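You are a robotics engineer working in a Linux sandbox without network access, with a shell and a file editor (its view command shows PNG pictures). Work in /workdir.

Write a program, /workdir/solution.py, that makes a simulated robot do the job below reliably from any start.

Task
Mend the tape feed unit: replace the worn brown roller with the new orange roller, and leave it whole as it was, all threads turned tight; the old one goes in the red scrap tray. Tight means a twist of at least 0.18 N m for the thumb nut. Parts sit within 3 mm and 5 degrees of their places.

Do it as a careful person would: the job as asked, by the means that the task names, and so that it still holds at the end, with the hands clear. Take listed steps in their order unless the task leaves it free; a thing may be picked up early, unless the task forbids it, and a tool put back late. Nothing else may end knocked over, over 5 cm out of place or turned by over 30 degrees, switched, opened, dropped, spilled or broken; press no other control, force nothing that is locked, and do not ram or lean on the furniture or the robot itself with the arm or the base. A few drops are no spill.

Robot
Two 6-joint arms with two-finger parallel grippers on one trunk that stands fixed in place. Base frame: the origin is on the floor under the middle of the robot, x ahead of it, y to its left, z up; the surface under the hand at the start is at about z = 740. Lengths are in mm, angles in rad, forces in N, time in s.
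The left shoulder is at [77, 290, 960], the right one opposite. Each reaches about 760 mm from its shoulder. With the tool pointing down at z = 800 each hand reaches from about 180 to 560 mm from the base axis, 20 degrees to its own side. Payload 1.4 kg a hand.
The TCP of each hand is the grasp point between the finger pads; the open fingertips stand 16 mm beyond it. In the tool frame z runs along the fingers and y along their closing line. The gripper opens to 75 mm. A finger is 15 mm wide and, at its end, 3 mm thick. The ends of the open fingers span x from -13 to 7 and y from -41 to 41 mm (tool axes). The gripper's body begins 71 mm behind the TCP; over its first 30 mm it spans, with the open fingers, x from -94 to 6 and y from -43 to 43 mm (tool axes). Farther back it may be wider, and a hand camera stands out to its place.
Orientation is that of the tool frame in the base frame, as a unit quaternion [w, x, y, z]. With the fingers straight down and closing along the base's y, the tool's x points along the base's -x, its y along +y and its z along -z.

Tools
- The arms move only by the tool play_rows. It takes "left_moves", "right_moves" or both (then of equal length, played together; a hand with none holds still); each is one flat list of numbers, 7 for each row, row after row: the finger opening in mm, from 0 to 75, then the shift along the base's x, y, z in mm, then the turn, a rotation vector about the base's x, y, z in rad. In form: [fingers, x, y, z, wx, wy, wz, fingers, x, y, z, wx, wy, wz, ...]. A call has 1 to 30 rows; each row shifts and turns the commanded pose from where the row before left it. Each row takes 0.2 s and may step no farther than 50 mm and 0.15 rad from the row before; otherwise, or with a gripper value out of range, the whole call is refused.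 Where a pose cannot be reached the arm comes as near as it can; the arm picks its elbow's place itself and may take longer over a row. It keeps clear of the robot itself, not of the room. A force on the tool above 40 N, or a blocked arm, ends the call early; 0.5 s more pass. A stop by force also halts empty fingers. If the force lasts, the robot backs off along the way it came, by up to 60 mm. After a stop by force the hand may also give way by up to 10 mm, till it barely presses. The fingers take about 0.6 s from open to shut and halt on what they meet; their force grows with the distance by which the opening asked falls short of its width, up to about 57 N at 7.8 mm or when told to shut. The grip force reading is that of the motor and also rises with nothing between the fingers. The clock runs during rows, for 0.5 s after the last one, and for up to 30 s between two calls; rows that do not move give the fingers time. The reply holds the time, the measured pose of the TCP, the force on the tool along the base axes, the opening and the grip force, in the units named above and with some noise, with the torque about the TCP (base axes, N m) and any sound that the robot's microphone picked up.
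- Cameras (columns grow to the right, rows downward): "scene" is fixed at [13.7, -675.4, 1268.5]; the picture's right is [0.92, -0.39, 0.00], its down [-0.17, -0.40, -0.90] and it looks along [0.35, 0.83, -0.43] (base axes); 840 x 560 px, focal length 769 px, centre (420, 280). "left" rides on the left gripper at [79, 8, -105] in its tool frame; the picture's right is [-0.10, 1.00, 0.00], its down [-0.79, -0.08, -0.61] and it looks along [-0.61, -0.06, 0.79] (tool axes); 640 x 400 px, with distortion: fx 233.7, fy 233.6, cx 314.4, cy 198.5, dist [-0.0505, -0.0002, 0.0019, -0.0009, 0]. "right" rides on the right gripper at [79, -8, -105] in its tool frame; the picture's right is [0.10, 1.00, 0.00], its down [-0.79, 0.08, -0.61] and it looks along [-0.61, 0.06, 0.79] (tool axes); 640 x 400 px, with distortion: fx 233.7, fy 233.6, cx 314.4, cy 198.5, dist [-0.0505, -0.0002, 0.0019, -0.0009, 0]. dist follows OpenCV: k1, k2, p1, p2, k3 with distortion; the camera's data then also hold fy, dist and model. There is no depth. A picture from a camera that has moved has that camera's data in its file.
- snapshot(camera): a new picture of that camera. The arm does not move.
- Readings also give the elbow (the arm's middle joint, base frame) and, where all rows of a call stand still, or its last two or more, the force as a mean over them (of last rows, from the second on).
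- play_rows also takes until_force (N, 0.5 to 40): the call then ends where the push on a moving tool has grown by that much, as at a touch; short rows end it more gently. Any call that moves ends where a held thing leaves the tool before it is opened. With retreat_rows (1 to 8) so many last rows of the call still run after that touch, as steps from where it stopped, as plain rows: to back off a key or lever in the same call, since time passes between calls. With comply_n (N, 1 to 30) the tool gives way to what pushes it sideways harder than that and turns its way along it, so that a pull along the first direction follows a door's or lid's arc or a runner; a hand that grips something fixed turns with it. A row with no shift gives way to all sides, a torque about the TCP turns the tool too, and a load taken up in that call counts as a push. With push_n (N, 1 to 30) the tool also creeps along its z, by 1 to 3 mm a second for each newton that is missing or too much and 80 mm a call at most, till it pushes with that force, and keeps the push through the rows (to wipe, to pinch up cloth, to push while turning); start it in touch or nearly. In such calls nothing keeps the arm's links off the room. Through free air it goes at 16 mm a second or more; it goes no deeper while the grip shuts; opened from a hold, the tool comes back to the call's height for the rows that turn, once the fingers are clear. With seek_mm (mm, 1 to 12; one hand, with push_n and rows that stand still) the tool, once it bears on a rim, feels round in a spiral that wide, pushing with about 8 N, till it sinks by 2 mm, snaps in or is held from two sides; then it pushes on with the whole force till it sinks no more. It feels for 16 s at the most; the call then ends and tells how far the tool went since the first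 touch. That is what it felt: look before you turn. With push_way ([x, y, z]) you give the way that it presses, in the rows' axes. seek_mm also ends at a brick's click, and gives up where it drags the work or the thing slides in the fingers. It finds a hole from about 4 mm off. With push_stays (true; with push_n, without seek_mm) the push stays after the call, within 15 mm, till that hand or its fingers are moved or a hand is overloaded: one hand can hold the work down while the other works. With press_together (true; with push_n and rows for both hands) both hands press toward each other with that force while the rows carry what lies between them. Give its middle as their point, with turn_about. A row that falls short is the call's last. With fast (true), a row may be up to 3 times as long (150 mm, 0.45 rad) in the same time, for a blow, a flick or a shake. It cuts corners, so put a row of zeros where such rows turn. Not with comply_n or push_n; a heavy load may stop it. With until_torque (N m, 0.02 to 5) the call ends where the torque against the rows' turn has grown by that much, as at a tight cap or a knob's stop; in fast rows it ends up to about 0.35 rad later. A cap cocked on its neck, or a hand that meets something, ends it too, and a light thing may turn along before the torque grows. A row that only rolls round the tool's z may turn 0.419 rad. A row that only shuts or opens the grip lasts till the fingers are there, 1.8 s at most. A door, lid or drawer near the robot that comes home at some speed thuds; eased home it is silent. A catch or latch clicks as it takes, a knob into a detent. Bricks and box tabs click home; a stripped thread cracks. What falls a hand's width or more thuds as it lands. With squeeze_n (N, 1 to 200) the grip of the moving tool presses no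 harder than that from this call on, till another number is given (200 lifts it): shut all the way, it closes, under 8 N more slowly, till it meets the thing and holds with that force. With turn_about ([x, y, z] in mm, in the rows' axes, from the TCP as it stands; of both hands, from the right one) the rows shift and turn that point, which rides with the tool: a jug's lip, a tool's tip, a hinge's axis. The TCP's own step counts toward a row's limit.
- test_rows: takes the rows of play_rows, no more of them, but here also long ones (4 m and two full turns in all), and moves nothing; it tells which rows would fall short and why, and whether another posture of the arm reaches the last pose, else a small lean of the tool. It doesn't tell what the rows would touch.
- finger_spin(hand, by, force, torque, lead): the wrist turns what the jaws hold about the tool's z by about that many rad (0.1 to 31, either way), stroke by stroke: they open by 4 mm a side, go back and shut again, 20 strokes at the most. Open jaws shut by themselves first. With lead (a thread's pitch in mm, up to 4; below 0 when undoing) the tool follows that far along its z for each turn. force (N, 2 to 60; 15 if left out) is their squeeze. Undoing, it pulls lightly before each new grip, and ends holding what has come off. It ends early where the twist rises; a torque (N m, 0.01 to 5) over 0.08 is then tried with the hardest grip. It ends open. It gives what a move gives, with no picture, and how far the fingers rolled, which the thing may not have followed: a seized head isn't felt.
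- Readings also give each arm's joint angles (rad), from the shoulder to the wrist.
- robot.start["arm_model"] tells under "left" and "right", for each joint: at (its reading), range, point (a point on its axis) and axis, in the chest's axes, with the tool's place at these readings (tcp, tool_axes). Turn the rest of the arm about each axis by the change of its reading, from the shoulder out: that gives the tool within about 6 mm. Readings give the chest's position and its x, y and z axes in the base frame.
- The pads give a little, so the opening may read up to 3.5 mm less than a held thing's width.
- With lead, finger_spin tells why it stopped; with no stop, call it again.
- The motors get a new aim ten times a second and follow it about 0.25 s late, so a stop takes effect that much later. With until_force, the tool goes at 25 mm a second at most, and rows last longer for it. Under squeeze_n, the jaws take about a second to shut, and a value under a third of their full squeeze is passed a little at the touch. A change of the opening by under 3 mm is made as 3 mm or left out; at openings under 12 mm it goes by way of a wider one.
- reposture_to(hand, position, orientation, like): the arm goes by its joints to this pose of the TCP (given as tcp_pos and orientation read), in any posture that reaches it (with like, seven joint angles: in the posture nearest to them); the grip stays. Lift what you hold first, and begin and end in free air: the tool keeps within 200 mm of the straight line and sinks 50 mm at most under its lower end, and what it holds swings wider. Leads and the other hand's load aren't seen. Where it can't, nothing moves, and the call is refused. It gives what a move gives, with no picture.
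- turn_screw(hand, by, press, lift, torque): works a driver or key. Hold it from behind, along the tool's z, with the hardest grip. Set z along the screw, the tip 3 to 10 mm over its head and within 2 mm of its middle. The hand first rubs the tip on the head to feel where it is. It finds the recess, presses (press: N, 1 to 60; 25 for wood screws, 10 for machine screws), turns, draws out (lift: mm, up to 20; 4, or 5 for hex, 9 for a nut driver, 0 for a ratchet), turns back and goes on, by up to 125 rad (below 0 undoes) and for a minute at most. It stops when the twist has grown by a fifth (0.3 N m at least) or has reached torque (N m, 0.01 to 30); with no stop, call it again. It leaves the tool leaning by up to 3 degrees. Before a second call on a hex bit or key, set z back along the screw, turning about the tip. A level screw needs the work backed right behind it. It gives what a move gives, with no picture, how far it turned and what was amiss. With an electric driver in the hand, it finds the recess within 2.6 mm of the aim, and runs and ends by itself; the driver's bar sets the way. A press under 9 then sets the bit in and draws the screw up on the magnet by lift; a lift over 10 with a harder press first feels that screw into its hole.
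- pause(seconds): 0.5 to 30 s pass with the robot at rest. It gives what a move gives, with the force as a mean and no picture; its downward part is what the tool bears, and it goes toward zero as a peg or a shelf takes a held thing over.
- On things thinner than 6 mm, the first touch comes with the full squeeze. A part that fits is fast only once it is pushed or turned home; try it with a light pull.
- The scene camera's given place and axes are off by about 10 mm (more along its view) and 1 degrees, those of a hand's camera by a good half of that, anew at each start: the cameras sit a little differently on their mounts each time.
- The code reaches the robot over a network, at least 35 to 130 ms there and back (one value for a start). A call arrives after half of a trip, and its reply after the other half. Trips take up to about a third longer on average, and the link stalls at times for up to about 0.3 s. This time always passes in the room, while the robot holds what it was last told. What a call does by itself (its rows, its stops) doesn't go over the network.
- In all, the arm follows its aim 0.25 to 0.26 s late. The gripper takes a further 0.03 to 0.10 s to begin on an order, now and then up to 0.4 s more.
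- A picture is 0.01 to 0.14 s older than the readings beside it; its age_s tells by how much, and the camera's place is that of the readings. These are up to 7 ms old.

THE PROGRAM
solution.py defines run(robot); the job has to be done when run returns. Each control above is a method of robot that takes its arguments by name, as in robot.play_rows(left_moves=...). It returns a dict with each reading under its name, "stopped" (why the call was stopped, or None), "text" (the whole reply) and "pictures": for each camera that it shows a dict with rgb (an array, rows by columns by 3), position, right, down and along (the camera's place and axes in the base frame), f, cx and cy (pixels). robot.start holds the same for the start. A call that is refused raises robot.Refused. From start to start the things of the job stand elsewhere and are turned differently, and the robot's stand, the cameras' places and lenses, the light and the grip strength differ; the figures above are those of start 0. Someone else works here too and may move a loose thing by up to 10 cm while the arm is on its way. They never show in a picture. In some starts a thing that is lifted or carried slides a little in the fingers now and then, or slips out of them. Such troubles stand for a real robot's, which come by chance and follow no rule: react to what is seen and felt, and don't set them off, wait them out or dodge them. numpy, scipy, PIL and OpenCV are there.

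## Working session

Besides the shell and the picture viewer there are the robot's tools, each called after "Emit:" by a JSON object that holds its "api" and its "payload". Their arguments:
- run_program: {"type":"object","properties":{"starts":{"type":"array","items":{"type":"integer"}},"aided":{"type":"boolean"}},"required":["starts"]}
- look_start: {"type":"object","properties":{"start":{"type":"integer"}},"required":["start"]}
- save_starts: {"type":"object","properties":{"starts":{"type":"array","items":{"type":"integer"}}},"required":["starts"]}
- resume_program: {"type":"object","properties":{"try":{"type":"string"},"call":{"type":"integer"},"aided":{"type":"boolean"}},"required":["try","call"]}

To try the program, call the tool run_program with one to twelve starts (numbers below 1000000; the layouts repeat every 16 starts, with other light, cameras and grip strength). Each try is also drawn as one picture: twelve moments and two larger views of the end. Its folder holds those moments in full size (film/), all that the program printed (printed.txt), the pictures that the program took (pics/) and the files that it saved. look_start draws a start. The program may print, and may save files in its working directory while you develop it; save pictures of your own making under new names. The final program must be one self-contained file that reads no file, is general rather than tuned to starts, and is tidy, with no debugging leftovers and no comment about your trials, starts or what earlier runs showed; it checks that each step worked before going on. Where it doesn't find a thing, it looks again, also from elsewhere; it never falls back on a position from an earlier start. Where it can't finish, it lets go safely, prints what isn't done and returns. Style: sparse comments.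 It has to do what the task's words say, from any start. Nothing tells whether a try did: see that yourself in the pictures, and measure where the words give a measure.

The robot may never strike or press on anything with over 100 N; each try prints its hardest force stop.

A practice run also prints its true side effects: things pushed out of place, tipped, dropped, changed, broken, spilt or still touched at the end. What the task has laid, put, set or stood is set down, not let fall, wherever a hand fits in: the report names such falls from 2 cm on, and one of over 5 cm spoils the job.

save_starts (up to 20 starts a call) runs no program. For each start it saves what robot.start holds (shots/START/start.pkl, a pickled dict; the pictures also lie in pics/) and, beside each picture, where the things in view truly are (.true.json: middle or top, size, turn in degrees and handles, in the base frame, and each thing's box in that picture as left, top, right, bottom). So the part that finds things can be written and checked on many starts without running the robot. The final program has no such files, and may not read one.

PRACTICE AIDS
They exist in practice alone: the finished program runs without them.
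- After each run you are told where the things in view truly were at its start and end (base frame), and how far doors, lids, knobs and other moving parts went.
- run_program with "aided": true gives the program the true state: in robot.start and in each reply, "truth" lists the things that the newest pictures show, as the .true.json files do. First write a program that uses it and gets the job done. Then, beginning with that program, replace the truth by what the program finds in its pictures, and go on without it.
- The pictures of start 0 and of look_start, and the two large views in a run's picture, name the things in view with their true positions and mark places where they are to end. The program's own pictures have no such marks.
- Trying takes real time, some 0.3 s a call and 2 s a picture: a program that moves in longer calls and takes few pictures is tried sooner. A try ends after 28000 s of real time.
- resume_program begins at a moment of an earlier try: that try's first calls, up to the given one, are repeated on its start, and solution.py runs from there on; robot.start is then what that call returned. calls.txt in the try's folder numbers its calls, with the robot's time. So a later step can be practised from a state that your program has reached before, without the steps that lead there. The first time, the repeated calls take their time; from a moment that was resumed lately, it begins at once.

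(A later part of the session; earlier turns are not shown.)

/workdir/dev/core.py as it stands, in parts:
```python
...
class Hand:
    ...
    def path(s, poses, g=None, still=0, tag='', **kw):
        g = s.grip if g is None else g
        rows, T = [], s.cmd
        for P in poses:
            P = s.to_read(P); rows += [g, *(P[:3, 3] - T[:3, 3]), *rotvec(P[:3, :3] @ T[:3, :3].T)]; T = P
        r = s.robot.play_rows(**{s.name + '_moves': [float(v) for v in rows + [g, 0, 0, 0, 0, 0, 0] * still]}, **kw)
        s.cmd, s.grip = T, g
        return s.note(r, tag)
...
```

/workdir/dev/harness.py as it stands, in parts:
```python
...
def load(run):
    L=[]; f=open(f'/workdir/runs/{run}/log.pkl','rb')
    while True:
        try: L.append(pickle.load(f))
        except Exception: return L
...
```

```bash
cd /workdir && cp dev/main_064.py solution.py; for d in runs/069_*; do echo == $d; grep -B2 "^Trying again\|^Stopped" $d/details.txt | grep -v "^--\|^Trying: " | cut -c1-200 | head -14; grep -B1 " shut<pick" $d/details.txt | grep close_in | cut -c1-110 | awk '{gsub(/\[/,"[ "); if ($7<205) print}'; done
```

```text
== runs/069_start325
#160 look close_in<pick<shift  sighted False shift [-0.   4.2  2.3] [-4.3  0.2  0. ]
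     spot orange roller False [29] roll 0.42(0.42)/1.00 roll 0.42(0.42)/1.00 roll 0.32(0.28)/1.00  
Trying again: the orange roller does not show from close by.
#225 look close_in<pick<shift  sighted False shift [ 2.8  6.3 -4. ] [-1.3  2.8  2.6]
     spot orange roller False [7] roll 0.00(0.00)/0.00 roll 0.00(0.00)/0.00 roll 0.00(0.00)/0.00  
Trying again: the orange roller does not show from close by.
#35 52.3 l move<close_in pad [ 184.8 -27.6 754.4] yaw 45 F [ -0.3  0.1  1.9] tq -0.02 g 46.2  
#102 140.3 r move<close_in pad [  184.9 -209.5  752.5] yaw -15 F [ 0.2 0.1 2.2] tq -0.06 g 45.6  
#167 229.4 r move<close_in pad [  189.4 -143.1  753.5] yaw -15 F [ 0.1 0.2 2.9] tq -0.07 g 45.6  
#232 308.5 l move<close_in pad [ 182.7 -68.4 756.8] yaw 30 F [ -1.3  2.3  2. ] tq -0.01 g 45.8  
== runs/069_start335
#33 look close_in<pick<shift  sighted False shift [ 7.5 -5.9 -0.9] [ 0.4 -0.3 -2.3]
     spot orange roller False [19] roll 0.20(0.19)/0.62 roll 0.20(0.18)/0.70 roll 0.00(0.00)/0.00  
Trying again: the orange roller does not show from close by.
#100 look close_in<pick<shift  sighted False shift [ 1.3  3.  -2.9] [ 1.  -1.2 -3.3]
     spot orange roller False [7] roll 0.00(0.00)/0.00 roll 0.00(0.00)/0.00 roll 0.00(0.00)/0.00  
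Trying again: the orange roller does not show from close by.
#167 look close_in<pick<shift  sighted False shift [-0.6  0.2  3.2] [-0.2 -1.  -3.1]
     spot orange roller False [43] roll 0.19(0.18)/1.00 roll 0.19(0.18)/1.00 roll 0.18(0.17)/0.99  
Trying again: the orange roller does not show from close by.
#40 56.7 r move<close_in pad [ 194.6  -1.9 759.3] yaw 15 F [ -1.5  1.   2.1] tq -0.01 g 46.2  
#109 162.5 r move<close_in pad [ 192.9 155.6 755.1] yaw -15 F [ -1.7 -2.4  1.3] tq 0.07 g 45.9  
#178 264.5 r move<close_in pad [ 193.2  61.4 754.6] yaw -15 F [ -3.8 -2.8  2.2] tq 0.01 g 45.9  
#236 344.2 r move<close_in pad [ 190.7 -48.3 759.3] yaw -30 F [ -2.2 -1.9  1.8] tq 0.07 g 45.9  
== runs/069_start338
     spot orange roller True roll 1.00(0.99)/1.00 [-191.7   98.2  -39.4] err [-0.7 -0.3  0.6] tilt 0/0
#34 46.2 l move<close_in pad [185.7 167.1 776.5] yaw 15 F [ 4.3 -0.2  3.4] tq 0.12 g 45.6 stopped in row 3 (left hand): the force on the tool passed its limit at 54 N (the readings are from after the 
Trying again: the left hand met something.
#119 look close_in<pick<shift unit 0.00(0.00)/0.00 sighted False shift [-6.9  4.   1.2] [2.4 0.1 1.3]
     spot orange roller False [31] roll 0.39(0.38)/1.00 roll 0.38(0.36)/1.00 roll 0.25(0.24)/1.00  
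Trying again: the orange roller does not show from close by.
#41 54.5 l move<close_in pad [ 165.1 166.8 751.2] yaw -0 F [ 1.1 0.3 1.7] tq -0.06 g 45.6  
#127 176.4 r move<close_in pad [ 175.2 108.9 754.2] yaw 0 F [ -0.2  0.   1.8] tq 0.06 g 46.0  
#191 258.0 l move<close_in pad [ 196.1 114.  755.6] yaw 30 F [ -2.3  1.8  2.4] tq -0.04 g 45.8  
#251 332.3 l move<close_in pad [ 177.7 107.7 756.3] yaw 45 F [ -0.9  0.3  2.4] tq -0.02 g 46.0  
== runs/069_start355
#49 79.5 l shut<pick pad [191.4 -44.2 761.2] yaw 30 F [-7.2  2.1  6.6] tq 0.04 g 31.3  
#50 81.7 l move<pick pad [193.6 -42.9 845.3] yaw 30 F [-0.2 -0.9 -0.6] tq 0.01 g 0.0 stopped in row 6 (left hand): the held thing left the tool; the commanded pose is now the measured one 
Trying again: the orange roller slipped out of the fingers.
#192 look close_in<pick unit 0.30(0.28)/0.36 sighted False shift [  8.4  32.6 -26.8] [-10.8   0.6  -0.2]
     spot orange roller False [57] fing 0.81(0.67)/0.87 fing 0.45(0.44)/0.71 roll 0.42(0.41)/0.70  
Stopped in the patch: the orange roller does not show from close by
#220 look close_in<pick<shift  sighted False shift [-11.4  -0.1   4. ] [-2.7 -4.2  5.1]
     spot orange roller False [69] roll 0.70(0.68)/0.29 roll 0.69(0.67)/0.28 roll 0.70(0.65)/0.29  
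Trying again: the orange roller does not show from close by.
#228 344.1 l shut<pick pad [178.4 -79.9 755.2] yaw 30 F [-0.4  4.8  8.1] tq 0.01 g 21.8  
#229 345.1 l release<shut pad [173.1 -72.3 757.5] yaw 30 F [ 1.   7.7 10.7] tq 0.22 g 45.2  
Trying again: the fingers missed the orange roller.
#48 78.2 l move<close_in pad [ 191.3 -43.3 761.5] yaw 30 F [ -7.9  3.9  8.2] tq 0.23 g 45.5  
#59 92.1 l move<close_in pad [ 194.7 -63.6 756.4] yaw 7 F [ -0.5  0.   2. ] tq 0.02 g 46.4  
#152 224.9 r move<close_in pad [ 191.4 -89.3 757. ] yaw 30 F [ 0.4 0.4 1.7] tq 0.03 g 45.5  
#227 342.2 l move<close_in pad [ 175.6 -75.4 756.7] yaw 30 F [ 7.7 2.5 9.9] tq 0.1 g 45.5  
#238 354.4 l move<close_in pad [ 174.3 -76.4 753.6] yaw 29 F [ 0.1 1.7 2.4] tq -0.03 g 45.8  
```

```bash
cd /workdir && grep -n "look" runs/069_start355/details.txt | awk -F'#' '{split($2,a," "); if (a[1]>=176 && a[1]<=200) print}' | cut -c1-190; sed -n '/^#31 /,/^#36 /p' runs/069_start338/details.txt | cut -c1-190; python - <<'E'
import sys; sys.path.insert(0,'/workdir/dev')
import harness,cv2,numpy as np
ims=[]
for run,n in (('069_start325',160),('069_start325',225),('069_start335',33),('069_start335',100),('069_start338',119),('069_start338',33)):
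    r=harness.load(run)[n][2]; p=list(r['pictures'].values())[0]; im=cv2.resize(p['rgb'][...,::-1],None,fx=.7,fy=.7); cv2.putText(im,f'{run[-3:]} #{n}',(5,270),0,.6,(0,255,255),2); ims.append(im)
cv2.imwrite('/tmp/c.png',np.vstack([np.hstack(ims[:3]),np.hstack(ims[3:])]))
E
```

```text
219:#178 look park roll 0.77(0.75)/0.65 roll 0.77(0.75)/0.65 unit 0.98(0.97)/0.46 sighted True shift [-13.1  -7.1   4.6] [-1.6 -7.4  4.6] grasp [-0.1 -0.1 -0.7] [-10.8   0.3 -42.6] load [-75
228:#187 look find<park unit 0.98(0.97)/0.45 sighted True shift [-11.6  -6.3   3.4] [-1.4 -7.6  4.8]
232:#190 look find<close_in<pick  sighted False shift [  8.4  32.6 -26.8] [-10.8   0.6  -0.2]
235:#192 look close_in<pick unit 0.30(0.28)/0.36 sighted False shift [  8.4  32.6 -26.8] [-10.8   0.6  -0.2]
241:#196 look find<close_in<pick unit 0.39(0.37)/0.49 unit 1.00(0.96)/0.52 sighted True shift [-16.2 -10.   -0.1] [-4.3 -8.2  3.2]
244:#198 look close_in<pick unit 0.93(0.89)/0.45 sighted True shift [-18.8 -12.1  -1. ] [-3.4 -9.4  3.3]
#31 42.5 l move<travel pad [245.8 163.9 863.7] yaw 15 F [ 4.2 -0.4 -2.6] tq -0.02 g 45.6  
#32 44.1 l move<travel pad [186.7 168.6 780.4] yaw 15 F [-0.9  1.   3.9] tq 0.08 g 45.4  
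#33 look close_in<pick<shift  sighted False shift [-7.9  5.9 -0.8] [ 2.1 -0.2  0.7]
     spot orange roller True roll 1.00(0.99)/1.00 [-191.7   98.2  -39.4] err [-0.7 -0.3  0.6] tilt 0/0
#34 46.2 l move<close_in pad [185.7 167.1 776.5] yaw 15 F [ 4.3 -0.2  3.4] tq 0.12 g 45.6 stopped in row 3 (left hand): the force on the tool passed its limit at 54 N (the readings are from 
Trying again: the left hand met something.
#35 47.9 l move<recover pad [191.9 167.6 866.2] yaw 15 F [ 0.1 -0.2 -2.4] tq 0.02 g 45.6  
#36 50.1 l move<travel pad [244.6 167.3 868.1] yaw 0 F [ 3.7 -0.5 -1.3] tq -0.01 g 45.6  
```

View /tmp/c.png

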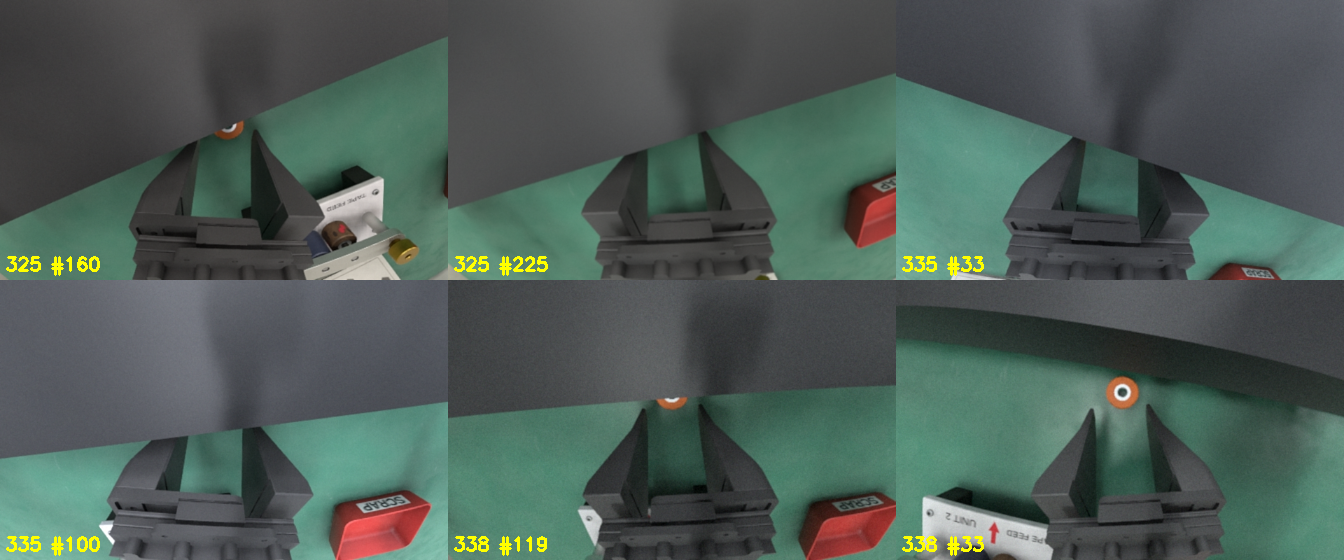

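```bash
cd /workdir && wc -l solution.py dev/main.py && diff solution.py dev/main.py
```

```text
  1629 solution.py
  1642 dev/main.py
  3271 total
22c22
< WRIST = np.array([-44.0, 0.0, -130.0])
---
> WRIST, MOTOR = np.array([-44.0, 0.0, -130.0]), np.array([-44.0, 0.0, -166.0])
29,30c29,31
< BODY = [(np.eye(4), (-300, -600, 0), (162, 600, 865)),
<         *((np.eye(4), (20, y - 55, 0), (135, y + 55, 1070)) for y in (-290, 290))]
---
> DECK = 162.0
> BODY = [(np.eye(4), (-300, -600, 792), (DECK, 600, 865)),
>         *((np.eye(4), (20, y - 55, 865), (135, y + 55, 1070)) for y in (-290, 290))]
102a104,108
> def over(T, dz):
>     """The tool's pose, raised, and on a slant where the robot's deck overhangs it."""
>     return pose((max(DECK + 28 - apply(T, PAD)[0], 0) * dz / 35, 0, dz)) @ T
> 
> 
105c111
<     return raised(T, max(TRAVEL - apply(T, PAD)[2], 0))
---
>     return over(T, max(TRAVEL - apply(T, PAD)[2], 0))
621,622c627,628
<     body = grid([-94, -75, -55], [-43, -20, 0, 20, 43], [-50, -100])
<     camera, wrist = grid([40, 70, 100], [-28, 0, 28], [-85, -120]), grid([-80, -10], [-35, 35], [-140, -180])
---
>     body = grid([-94, -75, -55], [-43, -20, 0, 20, 43], [-50, -67, -84, -100])
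>     camera, wrist = grid([65, 85, 105], [-24, 0, 24], [-98, -135]), grid([-78, -10], [-30, 0, 30], [-120, -145, -180])
664c670
<         X = hand_points(opening) @ T[:, :3, :3].swapaxes(1, 2) + T[:, None, :3, 3]
---
>         X = self.points(T, opening)
666a673,681
>     def points(self, T, opening):
>         """For each pose, points on the hand and on the wrist's motor, which stands out away from the shoulder."""
>         centre, z = T[:, :3, :3] @ MOTOR + T[:, :3, 3], T[:, :3, 2]
>         out = np.cross(z, np.cross(UP, centre - self.arm.point[0]))
>         out /= np.linalg.norm(out, axis=1, keepdims=True)
>         motor = np.vstack([circle(31, length, n=12)[0] for length in range(30, 91, 15)])
>         return np.hstack([hand_points(opening) @ T[:, :3, :3].swapaxes(1, 2) + T[:, None, :3, 3],
>                           motor @ np.stack([z, np.cross(out, z), out], 1) + centre[:, None]])
> 
722,723c737
<         if self.play([(opening, T) for T in self.way(goals, step)]):
<             raise Setback(f'the {self.name} hand met something')
---
>         stopped = self.play([(opening, T) for T in self.way(goals, step)])
725c739
<         if miss > 25 or self.short and (miss > 6 or angle(self.pose(), goals[-1]) > 0.1):
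---
>         if stopped or miss > 25 or self.short and (miss > 6 or angle(self.pose(), goals[-1]) > 0.1):
727c741
<             raise Setback(f'the {self.name} hand fell short')
---
>             raise Setback(f'the {self.name} hand {"met something" if stopped else "fell short"}')
1110c1124
<         eyes = np.array([(raised(P, CLOSE) @ inv(hand.mount))[:3, 3] for P in poses])
---
>         eyes = np.array([(over(P, CLOSE) @ inv(hand.mount))[:3, 3] for P in poses])
1123,1124c1137
<             points = hand_points(opening)
<             X = np.array([apply(raised(P, 3), points) for P in poses])
---
>             X = hand.points(np.array(poses), opening) + 3 * UP
1244c1257
<         hand.travel(raised(part.grip_pose(yaw, lean, along, across), CLOSE), part.opening)
---
>         hand.travel(over(part.grip_pose(yaw, lean, along, across), CLOSE), part.opening)
1251c1264
<         hand.move(raised(goal, 22), raised(goal, 9), step=10)
---
>         hand.move(over(goal, 22), over(goal, 9), step=10)
1336c1349
<             hand.move(pose(part.footing() - at + height * UP) @ start, step=12)
---
>             hand.move(over(pose(part.footing() - at) @ start, height), step=12)
```

```bash
cd /workdir && sed -n 1,560p dev/main.py
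```

```text
"""Mends the tape feed unit: nuts off, bridge off, rollers swapped, bridge on, nuts tight.

Lengths are in mm, angles in rad. Poses are 4 x 4 matrices. Things are found by fitting their outlines
to the hand cameras' pictures; the unit also serves as the landmark that corrects the arms' readings.
"""
from itertools import permutations, product

import cv2
import numpy as np
from scipy.ndimage import distance_transform_edt, gaussian_filter1d
from scipy.spatial.transform import Rotation

UP = np.array([0.0, 0.0, 1.0])
TABLE = 740.0
PLATE = TABLE + 40
TRAVEL, CLOSE = PLATE + 85, 28.0
STUD, STUD_TOP, AXLE, AXLE_TOP = 62.0, 47.0, 16.5, 37.0
BRIDGE_SEAT, NUT_SEAT, THREAD_START, PITCH = 30.0, 38.0, 44.0, 1.0

LEAN = np.radians(-15)
PAD, TIP = np.array([-1.0, 0.0, 11.0]), 17.0
WRIST, MOTOR = np.array([-44.0, 0.0, -130.0]), np.array([-44.0, 0.0, -166.0])
FINGER = np.array([(6.1, 21.95, -45.8), (6.1, 14.2, -27.4), (5.9, 7.45, -10.5), (5.75, 2.65, 16.8),
                   (5.05, 0.15, 16.9), (-5.25, 0.05, 16.5), (-18.0, 0.05, 2.2), (-49.7, 2.15, -33.1)])
FINGER_GREY = (0.99, 1.0, 0.95)
ARROW = [(-22.05, -2.35), (-22.05, 2.35), (-34.9, 2.35), (-34.9, 5.9), (-46.1, 0), (-34.9, -5.9), (-34.9, -2.35)]
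BLOOM = {'white': 0.55, 'pale': 0.3}
CELL = 2.5
DECK = 162.0
BODY = [(np.eye(4), (-300, -600, 792), (DECK, 600, 865)),
        *((np.eye(4), (20, y - 55, 865), (135, y + 55, 1070)) for y in (-290, 290))]


class Setback(Exception):
    """A step did not work, but may when tried again."""


class Impasse(Exception):
    """The job cannot be finished."""


# Geometry

def turn(w):
    return Rotation.from_rotvec(w).as_matrix()


def rotvec(R):
    return Rotation.from_matrix(R).as_rotvec()


def pose(p=(0, 0, 0), R=np.eye(3)):
    T = np.eye(4)
    T[:3, :3], T[:3, 3] = R, p
    return T


def upright(p, yaw=0.0):
    return pose(p, turn(yaw * UP))


def inv(T):
    return pose(-T[:3, :3].T @ T[:3, 3], T[:3, :3].T)


def apply(T, X):
    return np.asarray(X) @ T[:3, :3].T + T[:3, 3]


def raised(T, dz):
    return pose(dz * UP) @ T


def yaw_of(T):
    return np.arctan2(-T[0, 1], T[1, 1])


def level(T):
    return upright(T[:3, 3], yaw_of(T))


def wrap(angle):
    return (angle + np.pi) % (2 * np.pi) - np.pi


def apart(A, B):
    return np.linalg.norm(A[:2, 3] - B[:2, 3])


def angle(A, B):
    return np.linalg.norm(rotvec(A[:3, :3] @ B[:3, :3].T))


def grid(*axes):
    return np.stack(np.meshgrid(*axes, indexing='ij'), -1).reshape(-1, len(axes))


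def hand_pose(point, yaw, lean=LEAN):
    """The tool pointing down with its pads at the point."""
    R = turn(yaw * UP) @ np.diag([-1.0, 1, -1]) @ turn([0, lean, 0])
    return pose(point - R @ PAD, R)


def over(T, dz):
    """The tool's pose, raised, and on a slant where the robot's deck overhangs it."""
    return pose((max(DECK + 28 - apply(T, PAD)[0], 0) * dz / 35, 0, dz)) @ T


def aloft(T):
    """The tool's pose, raised so that it clears the unit."""
    return over(T, max(TRAVEL - apply(T, PAD)[2], 0))


def outward(T):
    """The tool's pose, moved ahead so that the hand can turn clear of the robot's body."""
    return pose((max(310 - apply(T, PAD)[0], 0), 0, 0)) @ T


def tool_pose(part, grasp, T, yaw):
    """Where the tool is when it holds the part at T, turned as near to the yaw as the part's symmetry allows."""
    spin, middle = wrap(yaw - yaw_of(T @ inv(grasp))), apply(T, part.middle)
    return upright(middle, spin if part.round else np.pi * round(spin / np.pi)) @ pose(-middle) @ T @ inv(grasp)


def box_gap(X, box):
    T, low, high = box
    Y = apply(inv(T), X)
    d = np.maximum(low - Y, Y - high)
    return np.linalg.norm(np.maximum(d, 0), axis=-1) + np.minimum(d.max(-1), 0)


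def behind(eye, X, low, high):
    d = X - eye + 1e-9
    a, b = (low - eye) / d, (high - eye) / d
    return np.maximum(np.minimum(a, b).max(1), 0) < np.minimum(np.maximum(a, b).min(1), 0.999)


def between(box, eye, X):
    T, low, high = box
    return behind(apply(inv(T), eye), apply(inv(T), X), low, high)


CELLS = np.stack(np.meshgrid(np.arange(110, 680, CELL), np.arange(-620, 620, CELL), indexing='ij'), -1)


def cell_value(field, X):
    i = np.round((X[..., :2] - CELLS[0, 0]) / CELL).astype(int)
    i = np.clip(i, 0, np.array(field.shape) - 1)
    return field[i[..., 0], i[..., 1]]


# Outlines: for an eye in the thing's frame, a list of (colour layer, points, directions)

def line(a, b, n, margin=None):
    a, b = np.array(a, float), np.array(b, float)
    margin = 0.5 / n if margin is None else margin
    return a + np.linspace(margin, 1 - margin, n)[:, None] * (b - a), np.tile((b - a) / np.linalg.norm(b - a), (n, 1))


def join(pieces):
    return np.vstack([p[0] for p in pieces]), np.vstack([p[1] for p in pieces])


def circle(r, z, at=(0, 0), n=24, sense=1):
    a = np.arange(n) * 2 * np.pi / n
    u = np.c_[np.cos(a), np.sin(a)]
    return np.c_[at + r * u, np.full(n, z)], sense * np.c_[-u[:, 1], u[:, 0], 0 * a]


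def drum(eye, r, z0, z1, n=60):
    X, D = circle(r, 0, n=n)
    facing = ((eye - X) * X)[:, :2].sum(1) > 0
    pieces = [(X[facing != seen] + z * UP, D[facing != seen] * (sense if seen else -sense))
              for z, seen, sense in ((z1, eye[2] > z1, 1), (z0, eye[2] < z0, -1))]
    count = int(np.ceil(n * (z1 - z0) / (2 * np.pi * r) * np.linalg.norm(eye[:2]) / np.linalg.norm(eye)))
    for i in np.flatnonzero(facing != np.roll(facing, 1)):
        top, bottom = X[i] + z1 * UP, X[i] + z0 * UP
        pieces.append(line(top, bottom, count) if facing[i] else line(bottom, top, count))
    return join(pieces)


def clear_of(eye, piece, r, z0, z1):
    """The points that show neither before nor behind the drum."""
    X, D = piece
    ray = (X - eye) / np.linalg.norm(X - eye, axis=1)[:, None]
    P = X[:, None] + np.arange(-25, 25.1, 0.5)[:, None] * ray[:, None]
    keep = ~((np.hypot(P[..., 0], P[..., 1]) < r) & (P[..., 2] > z0) & (P[..., 2] < z1)).any(1)
    return X[keep], D[keep]


def face(eye, r, height, n, sense=1):
    """A circle on that end of a round part which shows, if one shows well enough."""
    rise = (eye[2] - height / 2) / np.linalg.norm(eye)
    X, D = circle(r, height * (rise > 0), n=n, sense=sense * np.sign(rise))
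    return (X, D) if abs(rise) > 0.45 else (X[:0], D[:0])


def block(eye, a, b, z0, z1, n=30, margin=0.05):
    c = [(a, -b), (a, b), (-a, b), (-a, -b)]
    z = np.where([eye[0] > a, eye[1] > b, eye[0] < -a, eye[1] < -b], z0, z1)
    return join([line((*c[i], z[i]), (*c[(i + 1) % 4], z[i]), n, margin) for i in range(4)])


def fingers_outline(opening):
    counts = [8, 8, 8, 2, 4, 10, 10]
    X, D = join([line(FINGER[i], FINGER[i + 1], n, 0.3 if n == 2 else None) for i, n in enumerate(counts)])
    X[:, 1] += opening / 2
    return lambda eye: [('dark', np.vstack([X, X * [1, -1, 1]]), np.vstack([D, D * [-1, 1, -1]]))]


# Things

class Thing:
    """Its frame lies in the middle of its underside, with y along its length."""
    tilts, profile, tints = (0,), None, None

    def __init__(self, name):
        self.name, self.round, self.middle = name, self.width == self.length, self.height / 2 * UP
        self.hull = np.vstack([circle(r, z)[0] for r, z in self.profile]) if self.round else self.corners()
        self.pose, self.seat, self.entry = None, None, None
        self.mounted = self.lost = self.missed = False

    def loose_outlines(self):
        return [self.outline]

    def box(self):
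        half = np.array([self.width, self.length, 0]) / 2
        return self.pose, -half, half + self.height * UP

    def corners(self):
        return grid([-self.width / 2, self.width / 2], [-self.length / 2, self.length / 2], [0, self.height])

    def footing(self):
        """The point under its middle that is as low as its lowest."""
        return np.r_[apply(self.pose, self.middle)[:2], apply(self.pose, self.hull)[:, 2].min()]

    def stands(self):
        return self.pose[2, 2] > 0.998

    def resting(self, R):
        """Its pose, turned by R, on a footing at the origin."""
        return pose((*-(R @ self.middle)[:2], -(self.hull @ R[2]).min()), R)

    def ways_to_rest(self):
        return [self.resting(turn(yaw * UP) @ turn([0, np.radians(tilt), 0]))
                for tilt in self.tilts for yaw in (np.arange(12) * np.pi / 6 if tilt % 180 else [0])]

    def has_tint(self, view, T):
        low, high = self.tints
        tint = view.tint(T, circle(*self.tint_ring)[0])
        return np.all((tint > low) & (tint < high))

    def stamp(self, yaw, margin):
        reach = np.ceil((np.hypot(self.width, self.length) / 2 + 15) / CELL)
        axis = np.arange(-reach, reach + 1) * CELL
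        X = grid(axis, axis, [0]) @ turn(yaw * UP)
        if self.round:
            inside = np.linalg.norm(X, axis=1) < self.width / 2 + margin
        else:
            inside = (abs(X[:, 0]) < self.width / 2 + margin) & (abs(X[:, 1]) < self.length / 2 + margin)
        return inside.reshape(len(axis), -1).astype(np.float32)


class Unit(Thing):
    """Its frame lies on top of the plate, and the red arrow points along -x."""
    width, length, height, layer = 100, 170, 0, 'white'

    def outline(self, eye):
        arrow = join([line((*ARROW[i], 0), (*ARROW[(i + 1) % 7], 0), n, 0.25 if n > 1 else 0.5)
                      for i, n in enumerate([1, 4, 1, 4, 4, 1, 4])])
        X, D = block(eye, 44, 84.65, -40, -40)
        keep = (abs(X[:, 1]) > 62) & (abs(X[:, 0]) > 14)
        feet = [(X[keep], D[keep])]
        for y in (-96.85, 96.85):
            X, D = block(eye - [0, y, 0], 12.05, 10, -40, -36.4, 6)
            X[:, 1] += y
            keep = (abs(X[:, 1]) > 87) & ~behind(eye, X, (-47, -84, -40), (47, 84, 0))
            feet.append((X[keep], D[keep]))
        X, D = join(feet)
        keep = ~behind(eye, X, (-52, -87, -7), (52, 87, 1))
        screws = [circle(1.55, 2.3, at, 6) for at in grid([-35.95, 35.95], [-72.9, 72.9])]
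        pieces = dict(white=block(eye, 50.1, 84.85, -6, 0), red=arrow, dark=join(screws + [(X[keep], D[keep])]))
        fittings = [((-15, -77, 29), (15, 77, 40)), ((-17, -33, 0), (17, 33, 30))]
        for y in (-STUD, STUD):
            fittings += [((-14, y - 14, 38), (14, y + 14, 60)), ((-8, y - 8, 0), (8, y + 8, 30))]
        outline = []
        for layer, (X, D) in pieces.items():
            shown = ~np.any([behind(eye, X, *box) for box in fittings], 0)
            outline.append((layer, X[shown], D[shown]))
        return outline


class Tray(Thing):
    width, length, height, layer = 110, 130, 35, 'red'
    tints, tint_ring = [(0.3, -0.15), (1.5, 0.17)], (42, 5)

    def outline(self, eye):
        return [('red', *block(eye, 55, 65, 35, 35, 15, 0.15))]


class Part(Thing):
    """A thing that is handled. A grasp is its pose in the tool's frame."""
    reversible, leans, offsets = True, np.radians([-45, -30, -15, 0, 15, 35]), [(0, 0)]
    aims = (0, -1.5, 1.5, 0, -3, 3)

    def __init__(self, name, tints=None):
        super().__init__(name)
        self.tints, self.opening = tints or self.tints, self.width + 15
        self.grasp = inv(hand_pose(self.grip * UP, np.pi / 2))

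    def on_edge(self):
        return not self.round and self.pose[2, 2] < 0.5

    def span(self, grasp):
        return self.height if abs(grasp[1, 2]) > 0.8 else self.width

    def upright_lean(self, grasp):
        """The lean of the hand that would stand it up."""
        axis = -grasp[:3, 2] if self.reversible and grasp[2, 2] > 0 else grasp[:3, 2]
        return None if abs(axis[1]) > 0.6 else np.arctan2(axis[0], -axis[2])

    def grip_pose(self, yaw, lean, along=0.0, across=0.0):
        """The tool's pose for a grip, at the nearest yaw that suits the way it lies."""
        if not self.round:
            side = np.copysign(1, wrap(yaw - yaw_of(self.pose)))
            return self.pose @ hand_pose(np.array([side * across, side * along, self.grip]), side * np.pi / 2, lean)
        if self.stands():
            return hand_pose(apply(self.pose, self.grip * UP), yaw, lean)
        if self.pose[2, 2] > -0.99:
            yaw += wrap(4 * (np.arctan2(self.pose[1, 2], self.pose[0, 2]) - yaw)) / 4
        return hand_pose(np.maximum(apply(self.pose, self.middle), self.footing() + 11 * UP), yaw, lean)


class Bridge(Part):
    width, length, height, layer, grip, squeeze = 26, 150, 8, 'white', 6, 40
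    tints, tint_ring = [(-0.3, -0.25), (0.35, 0.32)], (10, 8)
    leans, offsets = np.radians([-25, -15, 0]), grid([0, -25, 25, -38, 38, -48, 48, -58, 58], [0, -4, 4])

    def outline(self, eye):
        X, D = circle(12.6, 8, n=36)
        X[:, 1] += 61.7 * np.sign(X[:, 1].round(6))
        sides = [line((12.6, -STUD, 8), (12.6, STUD, 8), 25), line((-12.6, STUD, 8), (-12.6, -STUD, 8), 25)]
        return [('pale', *join([(X, D), *sides, self.holes(eye)[0][1:]]))]

    def holes(self, eye):
        holes = [circle(r, 8, (0, side * y), 12, -1) for r, y in ((3.65, STUD), (4.5, AXLE)) for side in (-1, 1)]
        return [('pale', *join(holes))]


class BridgeOnEdge(Thing):
    width, length, height, layer = 8, 140, 26, 'white'

    def outline(self, eye):
        return [('pale', *join([line((x, -15 * x, 26), (x, 15 * x, 26), 25) for x in (-4, 4)]))]


class Roller(Part):
    width, length, height, layer, grip, squeeze = 31, 31, 22, 'tawny', 11, 30
    tilts, profile, tint_ring = (0, 90), [(15.75, 0), (15.75, 22)], (12, 20)

    def outline(self, eye, layer='warm'):
        return [(layer, *join([drum(eye, 15.75, 1.5, 20.6), face(eye, 8, 22, 24, -1)]))]

    def loose_outlines(self):
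        return [self.outline, lambda eye: self.outline(eye, 'tawny')]


class Nut(Part):
    width, length, height, layer, grip, squeeze = 25, 25, 16, 'brass', 12.5, 40
    tilts, profile, reversible = (0, 45, 90, 180), [(7, 0), (12.5, 5.4), (12.5, 16)], False
    tints, tint_ring = [(-0.8, 0.12), (0.6, 3)], (11, 7)
    aims = (-1.3, -3, 0, -4.5, -2, 1.5)  # against the white bridge it looks smaller, hence farther, than it is

    def outline(self, eye):
        return [('yellow', *drum(eye, 12.45, 5.4, 15.8)), ('dark', *face(eye, 3.2, 16, 16))]

    def whole_outline(self, eye):
        """On the table the nut mirrors the green, and stands out only by its lack of blue."""
        head, collar = (12.55, 5.4, 15.8), (7, 0, 5.4)
        shape = join([clear_of(eye, drum(eye, *head), *collar), clear_of(eye, drum(eye, *collar, 36), *head)])
        return [('brass', *shape), ('dark', *face(eye, 3.1, 16, 32))]

    def loose_outlines(self):
        return [self.whole_outline]


# Vision

class Fit:
    """Seen is the share of the outline that shows, match the share of that on an edge, main that of its first layer."""

    def __init__(self, pose, match=0.0, main=0.0, seen=0.0, strain=0.0):
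        self.pose, self.match, self.main, self.seen, self.merit = pose, match, main, seen, match - 0.01 * strain


class View:
    """One picture. Poses are in the camera's frame, except where place (the camera's own pose) is used."""

    def __init__(self, picture, gains=(1, 1, 1)):
        self.picture, self.place = picture, None
        self.sighted = self.load_seen = False
        r, g, b = np.moveaxis(picture['rgb'].astype(np.float32), 2, 0)
        self.layers = dict(white=0.7 * r + 0.3 * b, pale=2 * r - 1.2 * g, dark=-(r + 2 * g + b) / 4, red=r - g,
                           warm=r - b, yellow=(r + g) / 2 - b,
                           brass=150 * (np.maximum(r, g) - b) / (np.maximum(r, g) + 15))
        self.rgb = np.minimum(picture['rgb'] * gains, 255 * min(gains)).astype(np.float32)
        r, g, b = np.moveaxis(self.rgb, 2, 0)
        self.layers['tawny'] = 60 * np.arcsinh(np.minimum(r - g, 2.5 * (g - b) - 0.6 * (r - g)) / 40)
        self.hidden = np.zeros(r.shape, np.uint8)

    def project(self, X):
        p = self.picture
        x, y = np.moveaxis(np.clip(X[..., :2] / np.maximum(X[..., 2:], 1e-3), -4, 4), -1, 0)
        k1, k2, p1, p2, k3 = p.get('dist', np.zeros(5))
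        r2 = np.minimum(x * x + y * y, 4.2)
        k = 1 + r2 * (k1 + r2 * (k2 + r2 * k3))
        return np.stack([p['f'] * (x * k + 2 * p1 * x * y + p2 * (r2 + 2 * x * x)) + p['cx'],
                         p.get('fy', p['f']) * (y * k + p1 * (r2 + 2 * y * y) + 2 * p2 * x * y) + p['cy']], -1)

    def cover(self, mask, X, hull=True):
        u = np.round(self.project(X)).astype(np.int32)
        u = cv2.convexHull(u) if hull else u
        cv2.fillPoly(mask, [u], 1)
        cv2.polylines(mask, [u], True, 1, 5)
        return mask

    def hide_hand(self, tool, opening):
        finger = np.vstack([(7, 31, -72), (7, 31, -57), (6.5, 27, -53), FINGER, (-85, 0, -60), (-40, 0, -72)])
        for side in (1, -1):
            self.cover(self.hidden, apply(tool, (finger + [0, opening / 2, 0]) * [1, side, 1]), hull=False)
        half = max(opening / 2 + 31, 47)
        self.cover(self.hidden, apply(tool, grid([7], [-half, half], [-57, -110])))

    @staticmethod
    def pixel(image, u):
        i = np.clip(np.round(u).astype(int), 0, [image.shape[1] - 1, image.shape[0] - 1])
        return image[i[..., 1], i[..., 0]]

    def shown(self, u, mask):
        return (u > 4).all(-1) & (u < np.array(mask.shape[::-1]) - 5).all(-1) & (self.pixel(mask, u) == 0)

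    def normals(self, T, X, D):
        u = self.project(apply(T, X))
        t = self.project(apply(T, X + 0.2 * D)) - u
        t /= np.linalg.norm(t, axis=1)[:, None] + 1e-9
        return u, np.c_[-t[:, 1], t[:, 0]]

    def edges(self, layer, u, n, reach):
        """The steepest fall of the layer along each normal."""
        d = np.arange(-reach - 2, reach + 2.01, 0.25)
        P, t = u[:, None] + d[:, None] * n[:, None], np.c_[n[:, 1], -n[:, 0]][:, None]
        profile = sum(cv2.remap(self.layers[layer], (P + k * t).astype(np.float32), None, cv2.INTER_LINEAR,
                                borderMode=cv2.BORDER_REPLICATE) for k in (-1, 0, 1)) / 3
        fall, d = -4 * gaussian_filter1d(profile, 2.5, axis=1, order=1)[:, 7:-7], d[7:-7]
        peak = (fall[:, 1:-1] >= fall[:, :-2]) & (fall[:, 1:-1] > fall[:, 2:])
        merit = np.where(peak, (fall * np.exp(-0.5 * (d / reach) ** 2))[:, 1:-1], -1)
        i = merit.argmax(1) + 1
        a, b, c = (fall[np.arange(len(u)), i + k] for k in (-1, 0, 1))
        offset = d[i] + 0.125 * np.clip((a - c) / np.minimum(a - 2 * b + c, -1e-6), -1, 1) + BLOOM.get(layer, 0)
        return u + offset[:, None] * n, (merit.max(1) > 0) & (b > 5)

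    def best_shift(self, outline, T, shifts, mask):
        score = np.zeros(len(shifts))
        for layer, X, D in outline(inv(T)[:3, 3]):
            slope = np.stack(np.gradient(cv2.GaussianBlur(self.layers[layer], (0, 0), 2))[::-1], -1)
            u = self.project(apply(T, X) + shifts[:, None])
            fall = -(self.pixel(slope, u) * self.normals(T, X, D)[1]).sum(-1)
            score += (np.clip(fall, -4, 8) * self.shown(u, mask)).sum(1)
        return shifts[score.argmax()]

    def fit(self, outline, A, B, spread, shifts=None, reaches=(5, 3, 2, 2), mask=None, swell=0.2, within=0.8):
        """Fits A @ step @ B to the picture. Spread is the expected size of the step; shifts are tried first."""
        mask = self.hidden if mask is None else mask
        spread, x = np.r_[spread, swell], np.zeros(7)
        if shifts is not None:
            x[:3] = self.best_shift(outline, A @ B, shifts @ A[:3, :3].T, mask) @ A[:3, :3] / spread[:3]

        def place(x):
            return A @ pose(x[:3] * spread[:3], turn(x[3:6] * spread[3:6])) @ B

        def miss(x):
            return ((self.project(apply(place(x), X)) - edge) * normal).sum(1) + first * x[6] * swell

        for reach in reaches:
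            T, found, shown = place(x), [], []
            for k, (layer, X, D) in enumerate(piece for piece in outline(inv(T)[:3, 3]) if len(piece[1])):
                u, normal = self.normals(T, X, D)
                edge, ok = self.edges(layer, u, normal, reach)
                shown.append(self.shown(u, mask))
                ok &= shown[-1]
                found.append((X[ok], edge[ok], normal[ok], np.full(ok.sum(), k == 0)))
            X, edge, normal, first = (np.concatenate(column) for column in zip(*found))
            if len(X) < 12:
                return Fit(T)
            for _ in range(4):
                r = miss(x)
                J = np.array([(miss(x + 1e-3 * d) - r) * 1e3 for d in np.eye(7)]).T
                w = min(6, 16 / reach) / (1 + (5 * r / reach) ** 2)
                x = x - np.linalg.solve(J.T @ (w[:, None] * J) + np.eye(7), J.T @ (w * r) + x)
        hit, all_shown = abs(miss(x)) < within, np.concatenate(shown)
        return Fit(place(x), hit.sum() / all_shown.sum(), hit[first].sum() / max(shown[0].sum(), 1), all_shown.mean(),
                   x[:6] @ x[:6] + min(x[6] ** 2, 4))

    def from_above(self, z, mask):
        """The picture laid onto the cells at height z: pixels, and which of them show."""
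        u = self.project(apply(inv(self.place), np.dstack([CELLS, np.full(CELLS.shape[:2], z)])))
        return u, self.shown(u, mask)

    def dark_spots(self):
        """For each pixel, how much darker it is than all of a ring round it."""
        depths = []
        for r in (4, 6, 9, 13):
            image = cv2.GaussianBlur(self.layers['pale'], (0, 0), r / 4)
            ring = cv2.circle(np.zeros((2 * r + 1, 2 * r + 1), np.uint8), (r, r), r, 1)
            depths.append(cv2.erode(image, ring) - image)
        return cv2.GaussianBlur(np.maximum(np.max(depths, 0), 0), (0, 0), 1) * (self.hidden == 0)

    def rows_of_holes(self, near, count=4):
        """Poses of the bridge's top for which three dark spots in a line, or better four, would be its holes."""
        depth, p = self.dark_spots(), self.picture
        rows, columns = np.nonzero((depth == cv2.dilate(depth, np.ones((7, 7)))) & (depth > 8))
        u = np.c_[columns, rows][np.argsort(-depth[rows, columns])[:40]].astype(float)
        if len(u) < 3:
            return []
        lens = np.array([[p['f'], 0, p['cx']], [0, p.get('fy', p['f']), p['cy']], [0, 0, 1]])
        rays = np.c_[cv2.undistortPoints(u[:, None], lens, np.array(p.get('dist', np.zeros(5))))[:, 0], np.ones(len(u))]
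        trios = np.array(list(permutations(range(len(u)), 3)))
        a, b, c = rays[trios].swapaxes(0, 1)
        normal = np.cross(a, c)
        outer = a * (np.cross(b, c) * normal).sum(1, keepdims=True) / (2 * AXLE)
        inner = c * (np.cross(a, b) * normal).sum(1, keepdims=True) / (STUD - AXLE)
        span = np.linalg.norm(inner - outer, axis=1, keepdims=True) + 1e-12
        along = (inner - outer) / span
        middle = inner * (STUD + AXLE) / span - AXLE * along
        score = self.pixel(depth, u)[trios].min(1)
        score += self.pixel(cv2.dilate(depth, np.ones((7, 7))), self.project(middle + STUD * along))
        middle, along = apply(self.place, middle), along @ self.place[:3, :3].T
        fair = (abs((b * normal).sum(1)) * p['f'] < 2.5 * np.linalg.norm(normal, axis=1)) & (abs(along[:, 2]) < 0.6)
        fair &= (outer[:, 2] > 0) & (inner[:, 2] > 0) & (abs(middle[:, 2] - PLATE - 15) < 65)
        fair &= np.linalg.norm(middle[:, :2] - near[:2, 3], axis=1) < 240  # the leaflet shows a bridge too
        return [pose(middle[i], turn(np.arctan2(-along[i, 0], along[i, 1]) * UP) @ turn([np.arcsin(along[i, 2]), 0, 0]))
                for i in np.flatnonzero(fair)[np.argsort(-score[fair])[:count]]]

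    def green(self, u):
        r, g, b = np.moveaxis(self.pixel(cv2.GaussianBlur(self.rgb, (0, 0), 1.5), u), -1, 0)
        return (g - r > 0.12 * g + 3) & (g > b)

    def tint(self, T, X):
        """Redness and yellowness at those of the points that show."""
        u = self.project(apply(T, X))
        u = u[self.shown(u, self.hidden)]
        if len(u) < len(X) / 3:
            return np.full(2, np.nan)
        r, g, b = np.median(self.pixel(self.rgb, u), 0)
        return np.array([r - g, g - b]) / np.clip(r, 30, 190)

    def blobs(self, thing, z, mask, on_green, count=6):
        """Poses at height z where a patch of the thing's size stands out in the thing's colour."""
        u, shown = self.from_above(z, mask)
        shown = shown.astype(np.float32)
```

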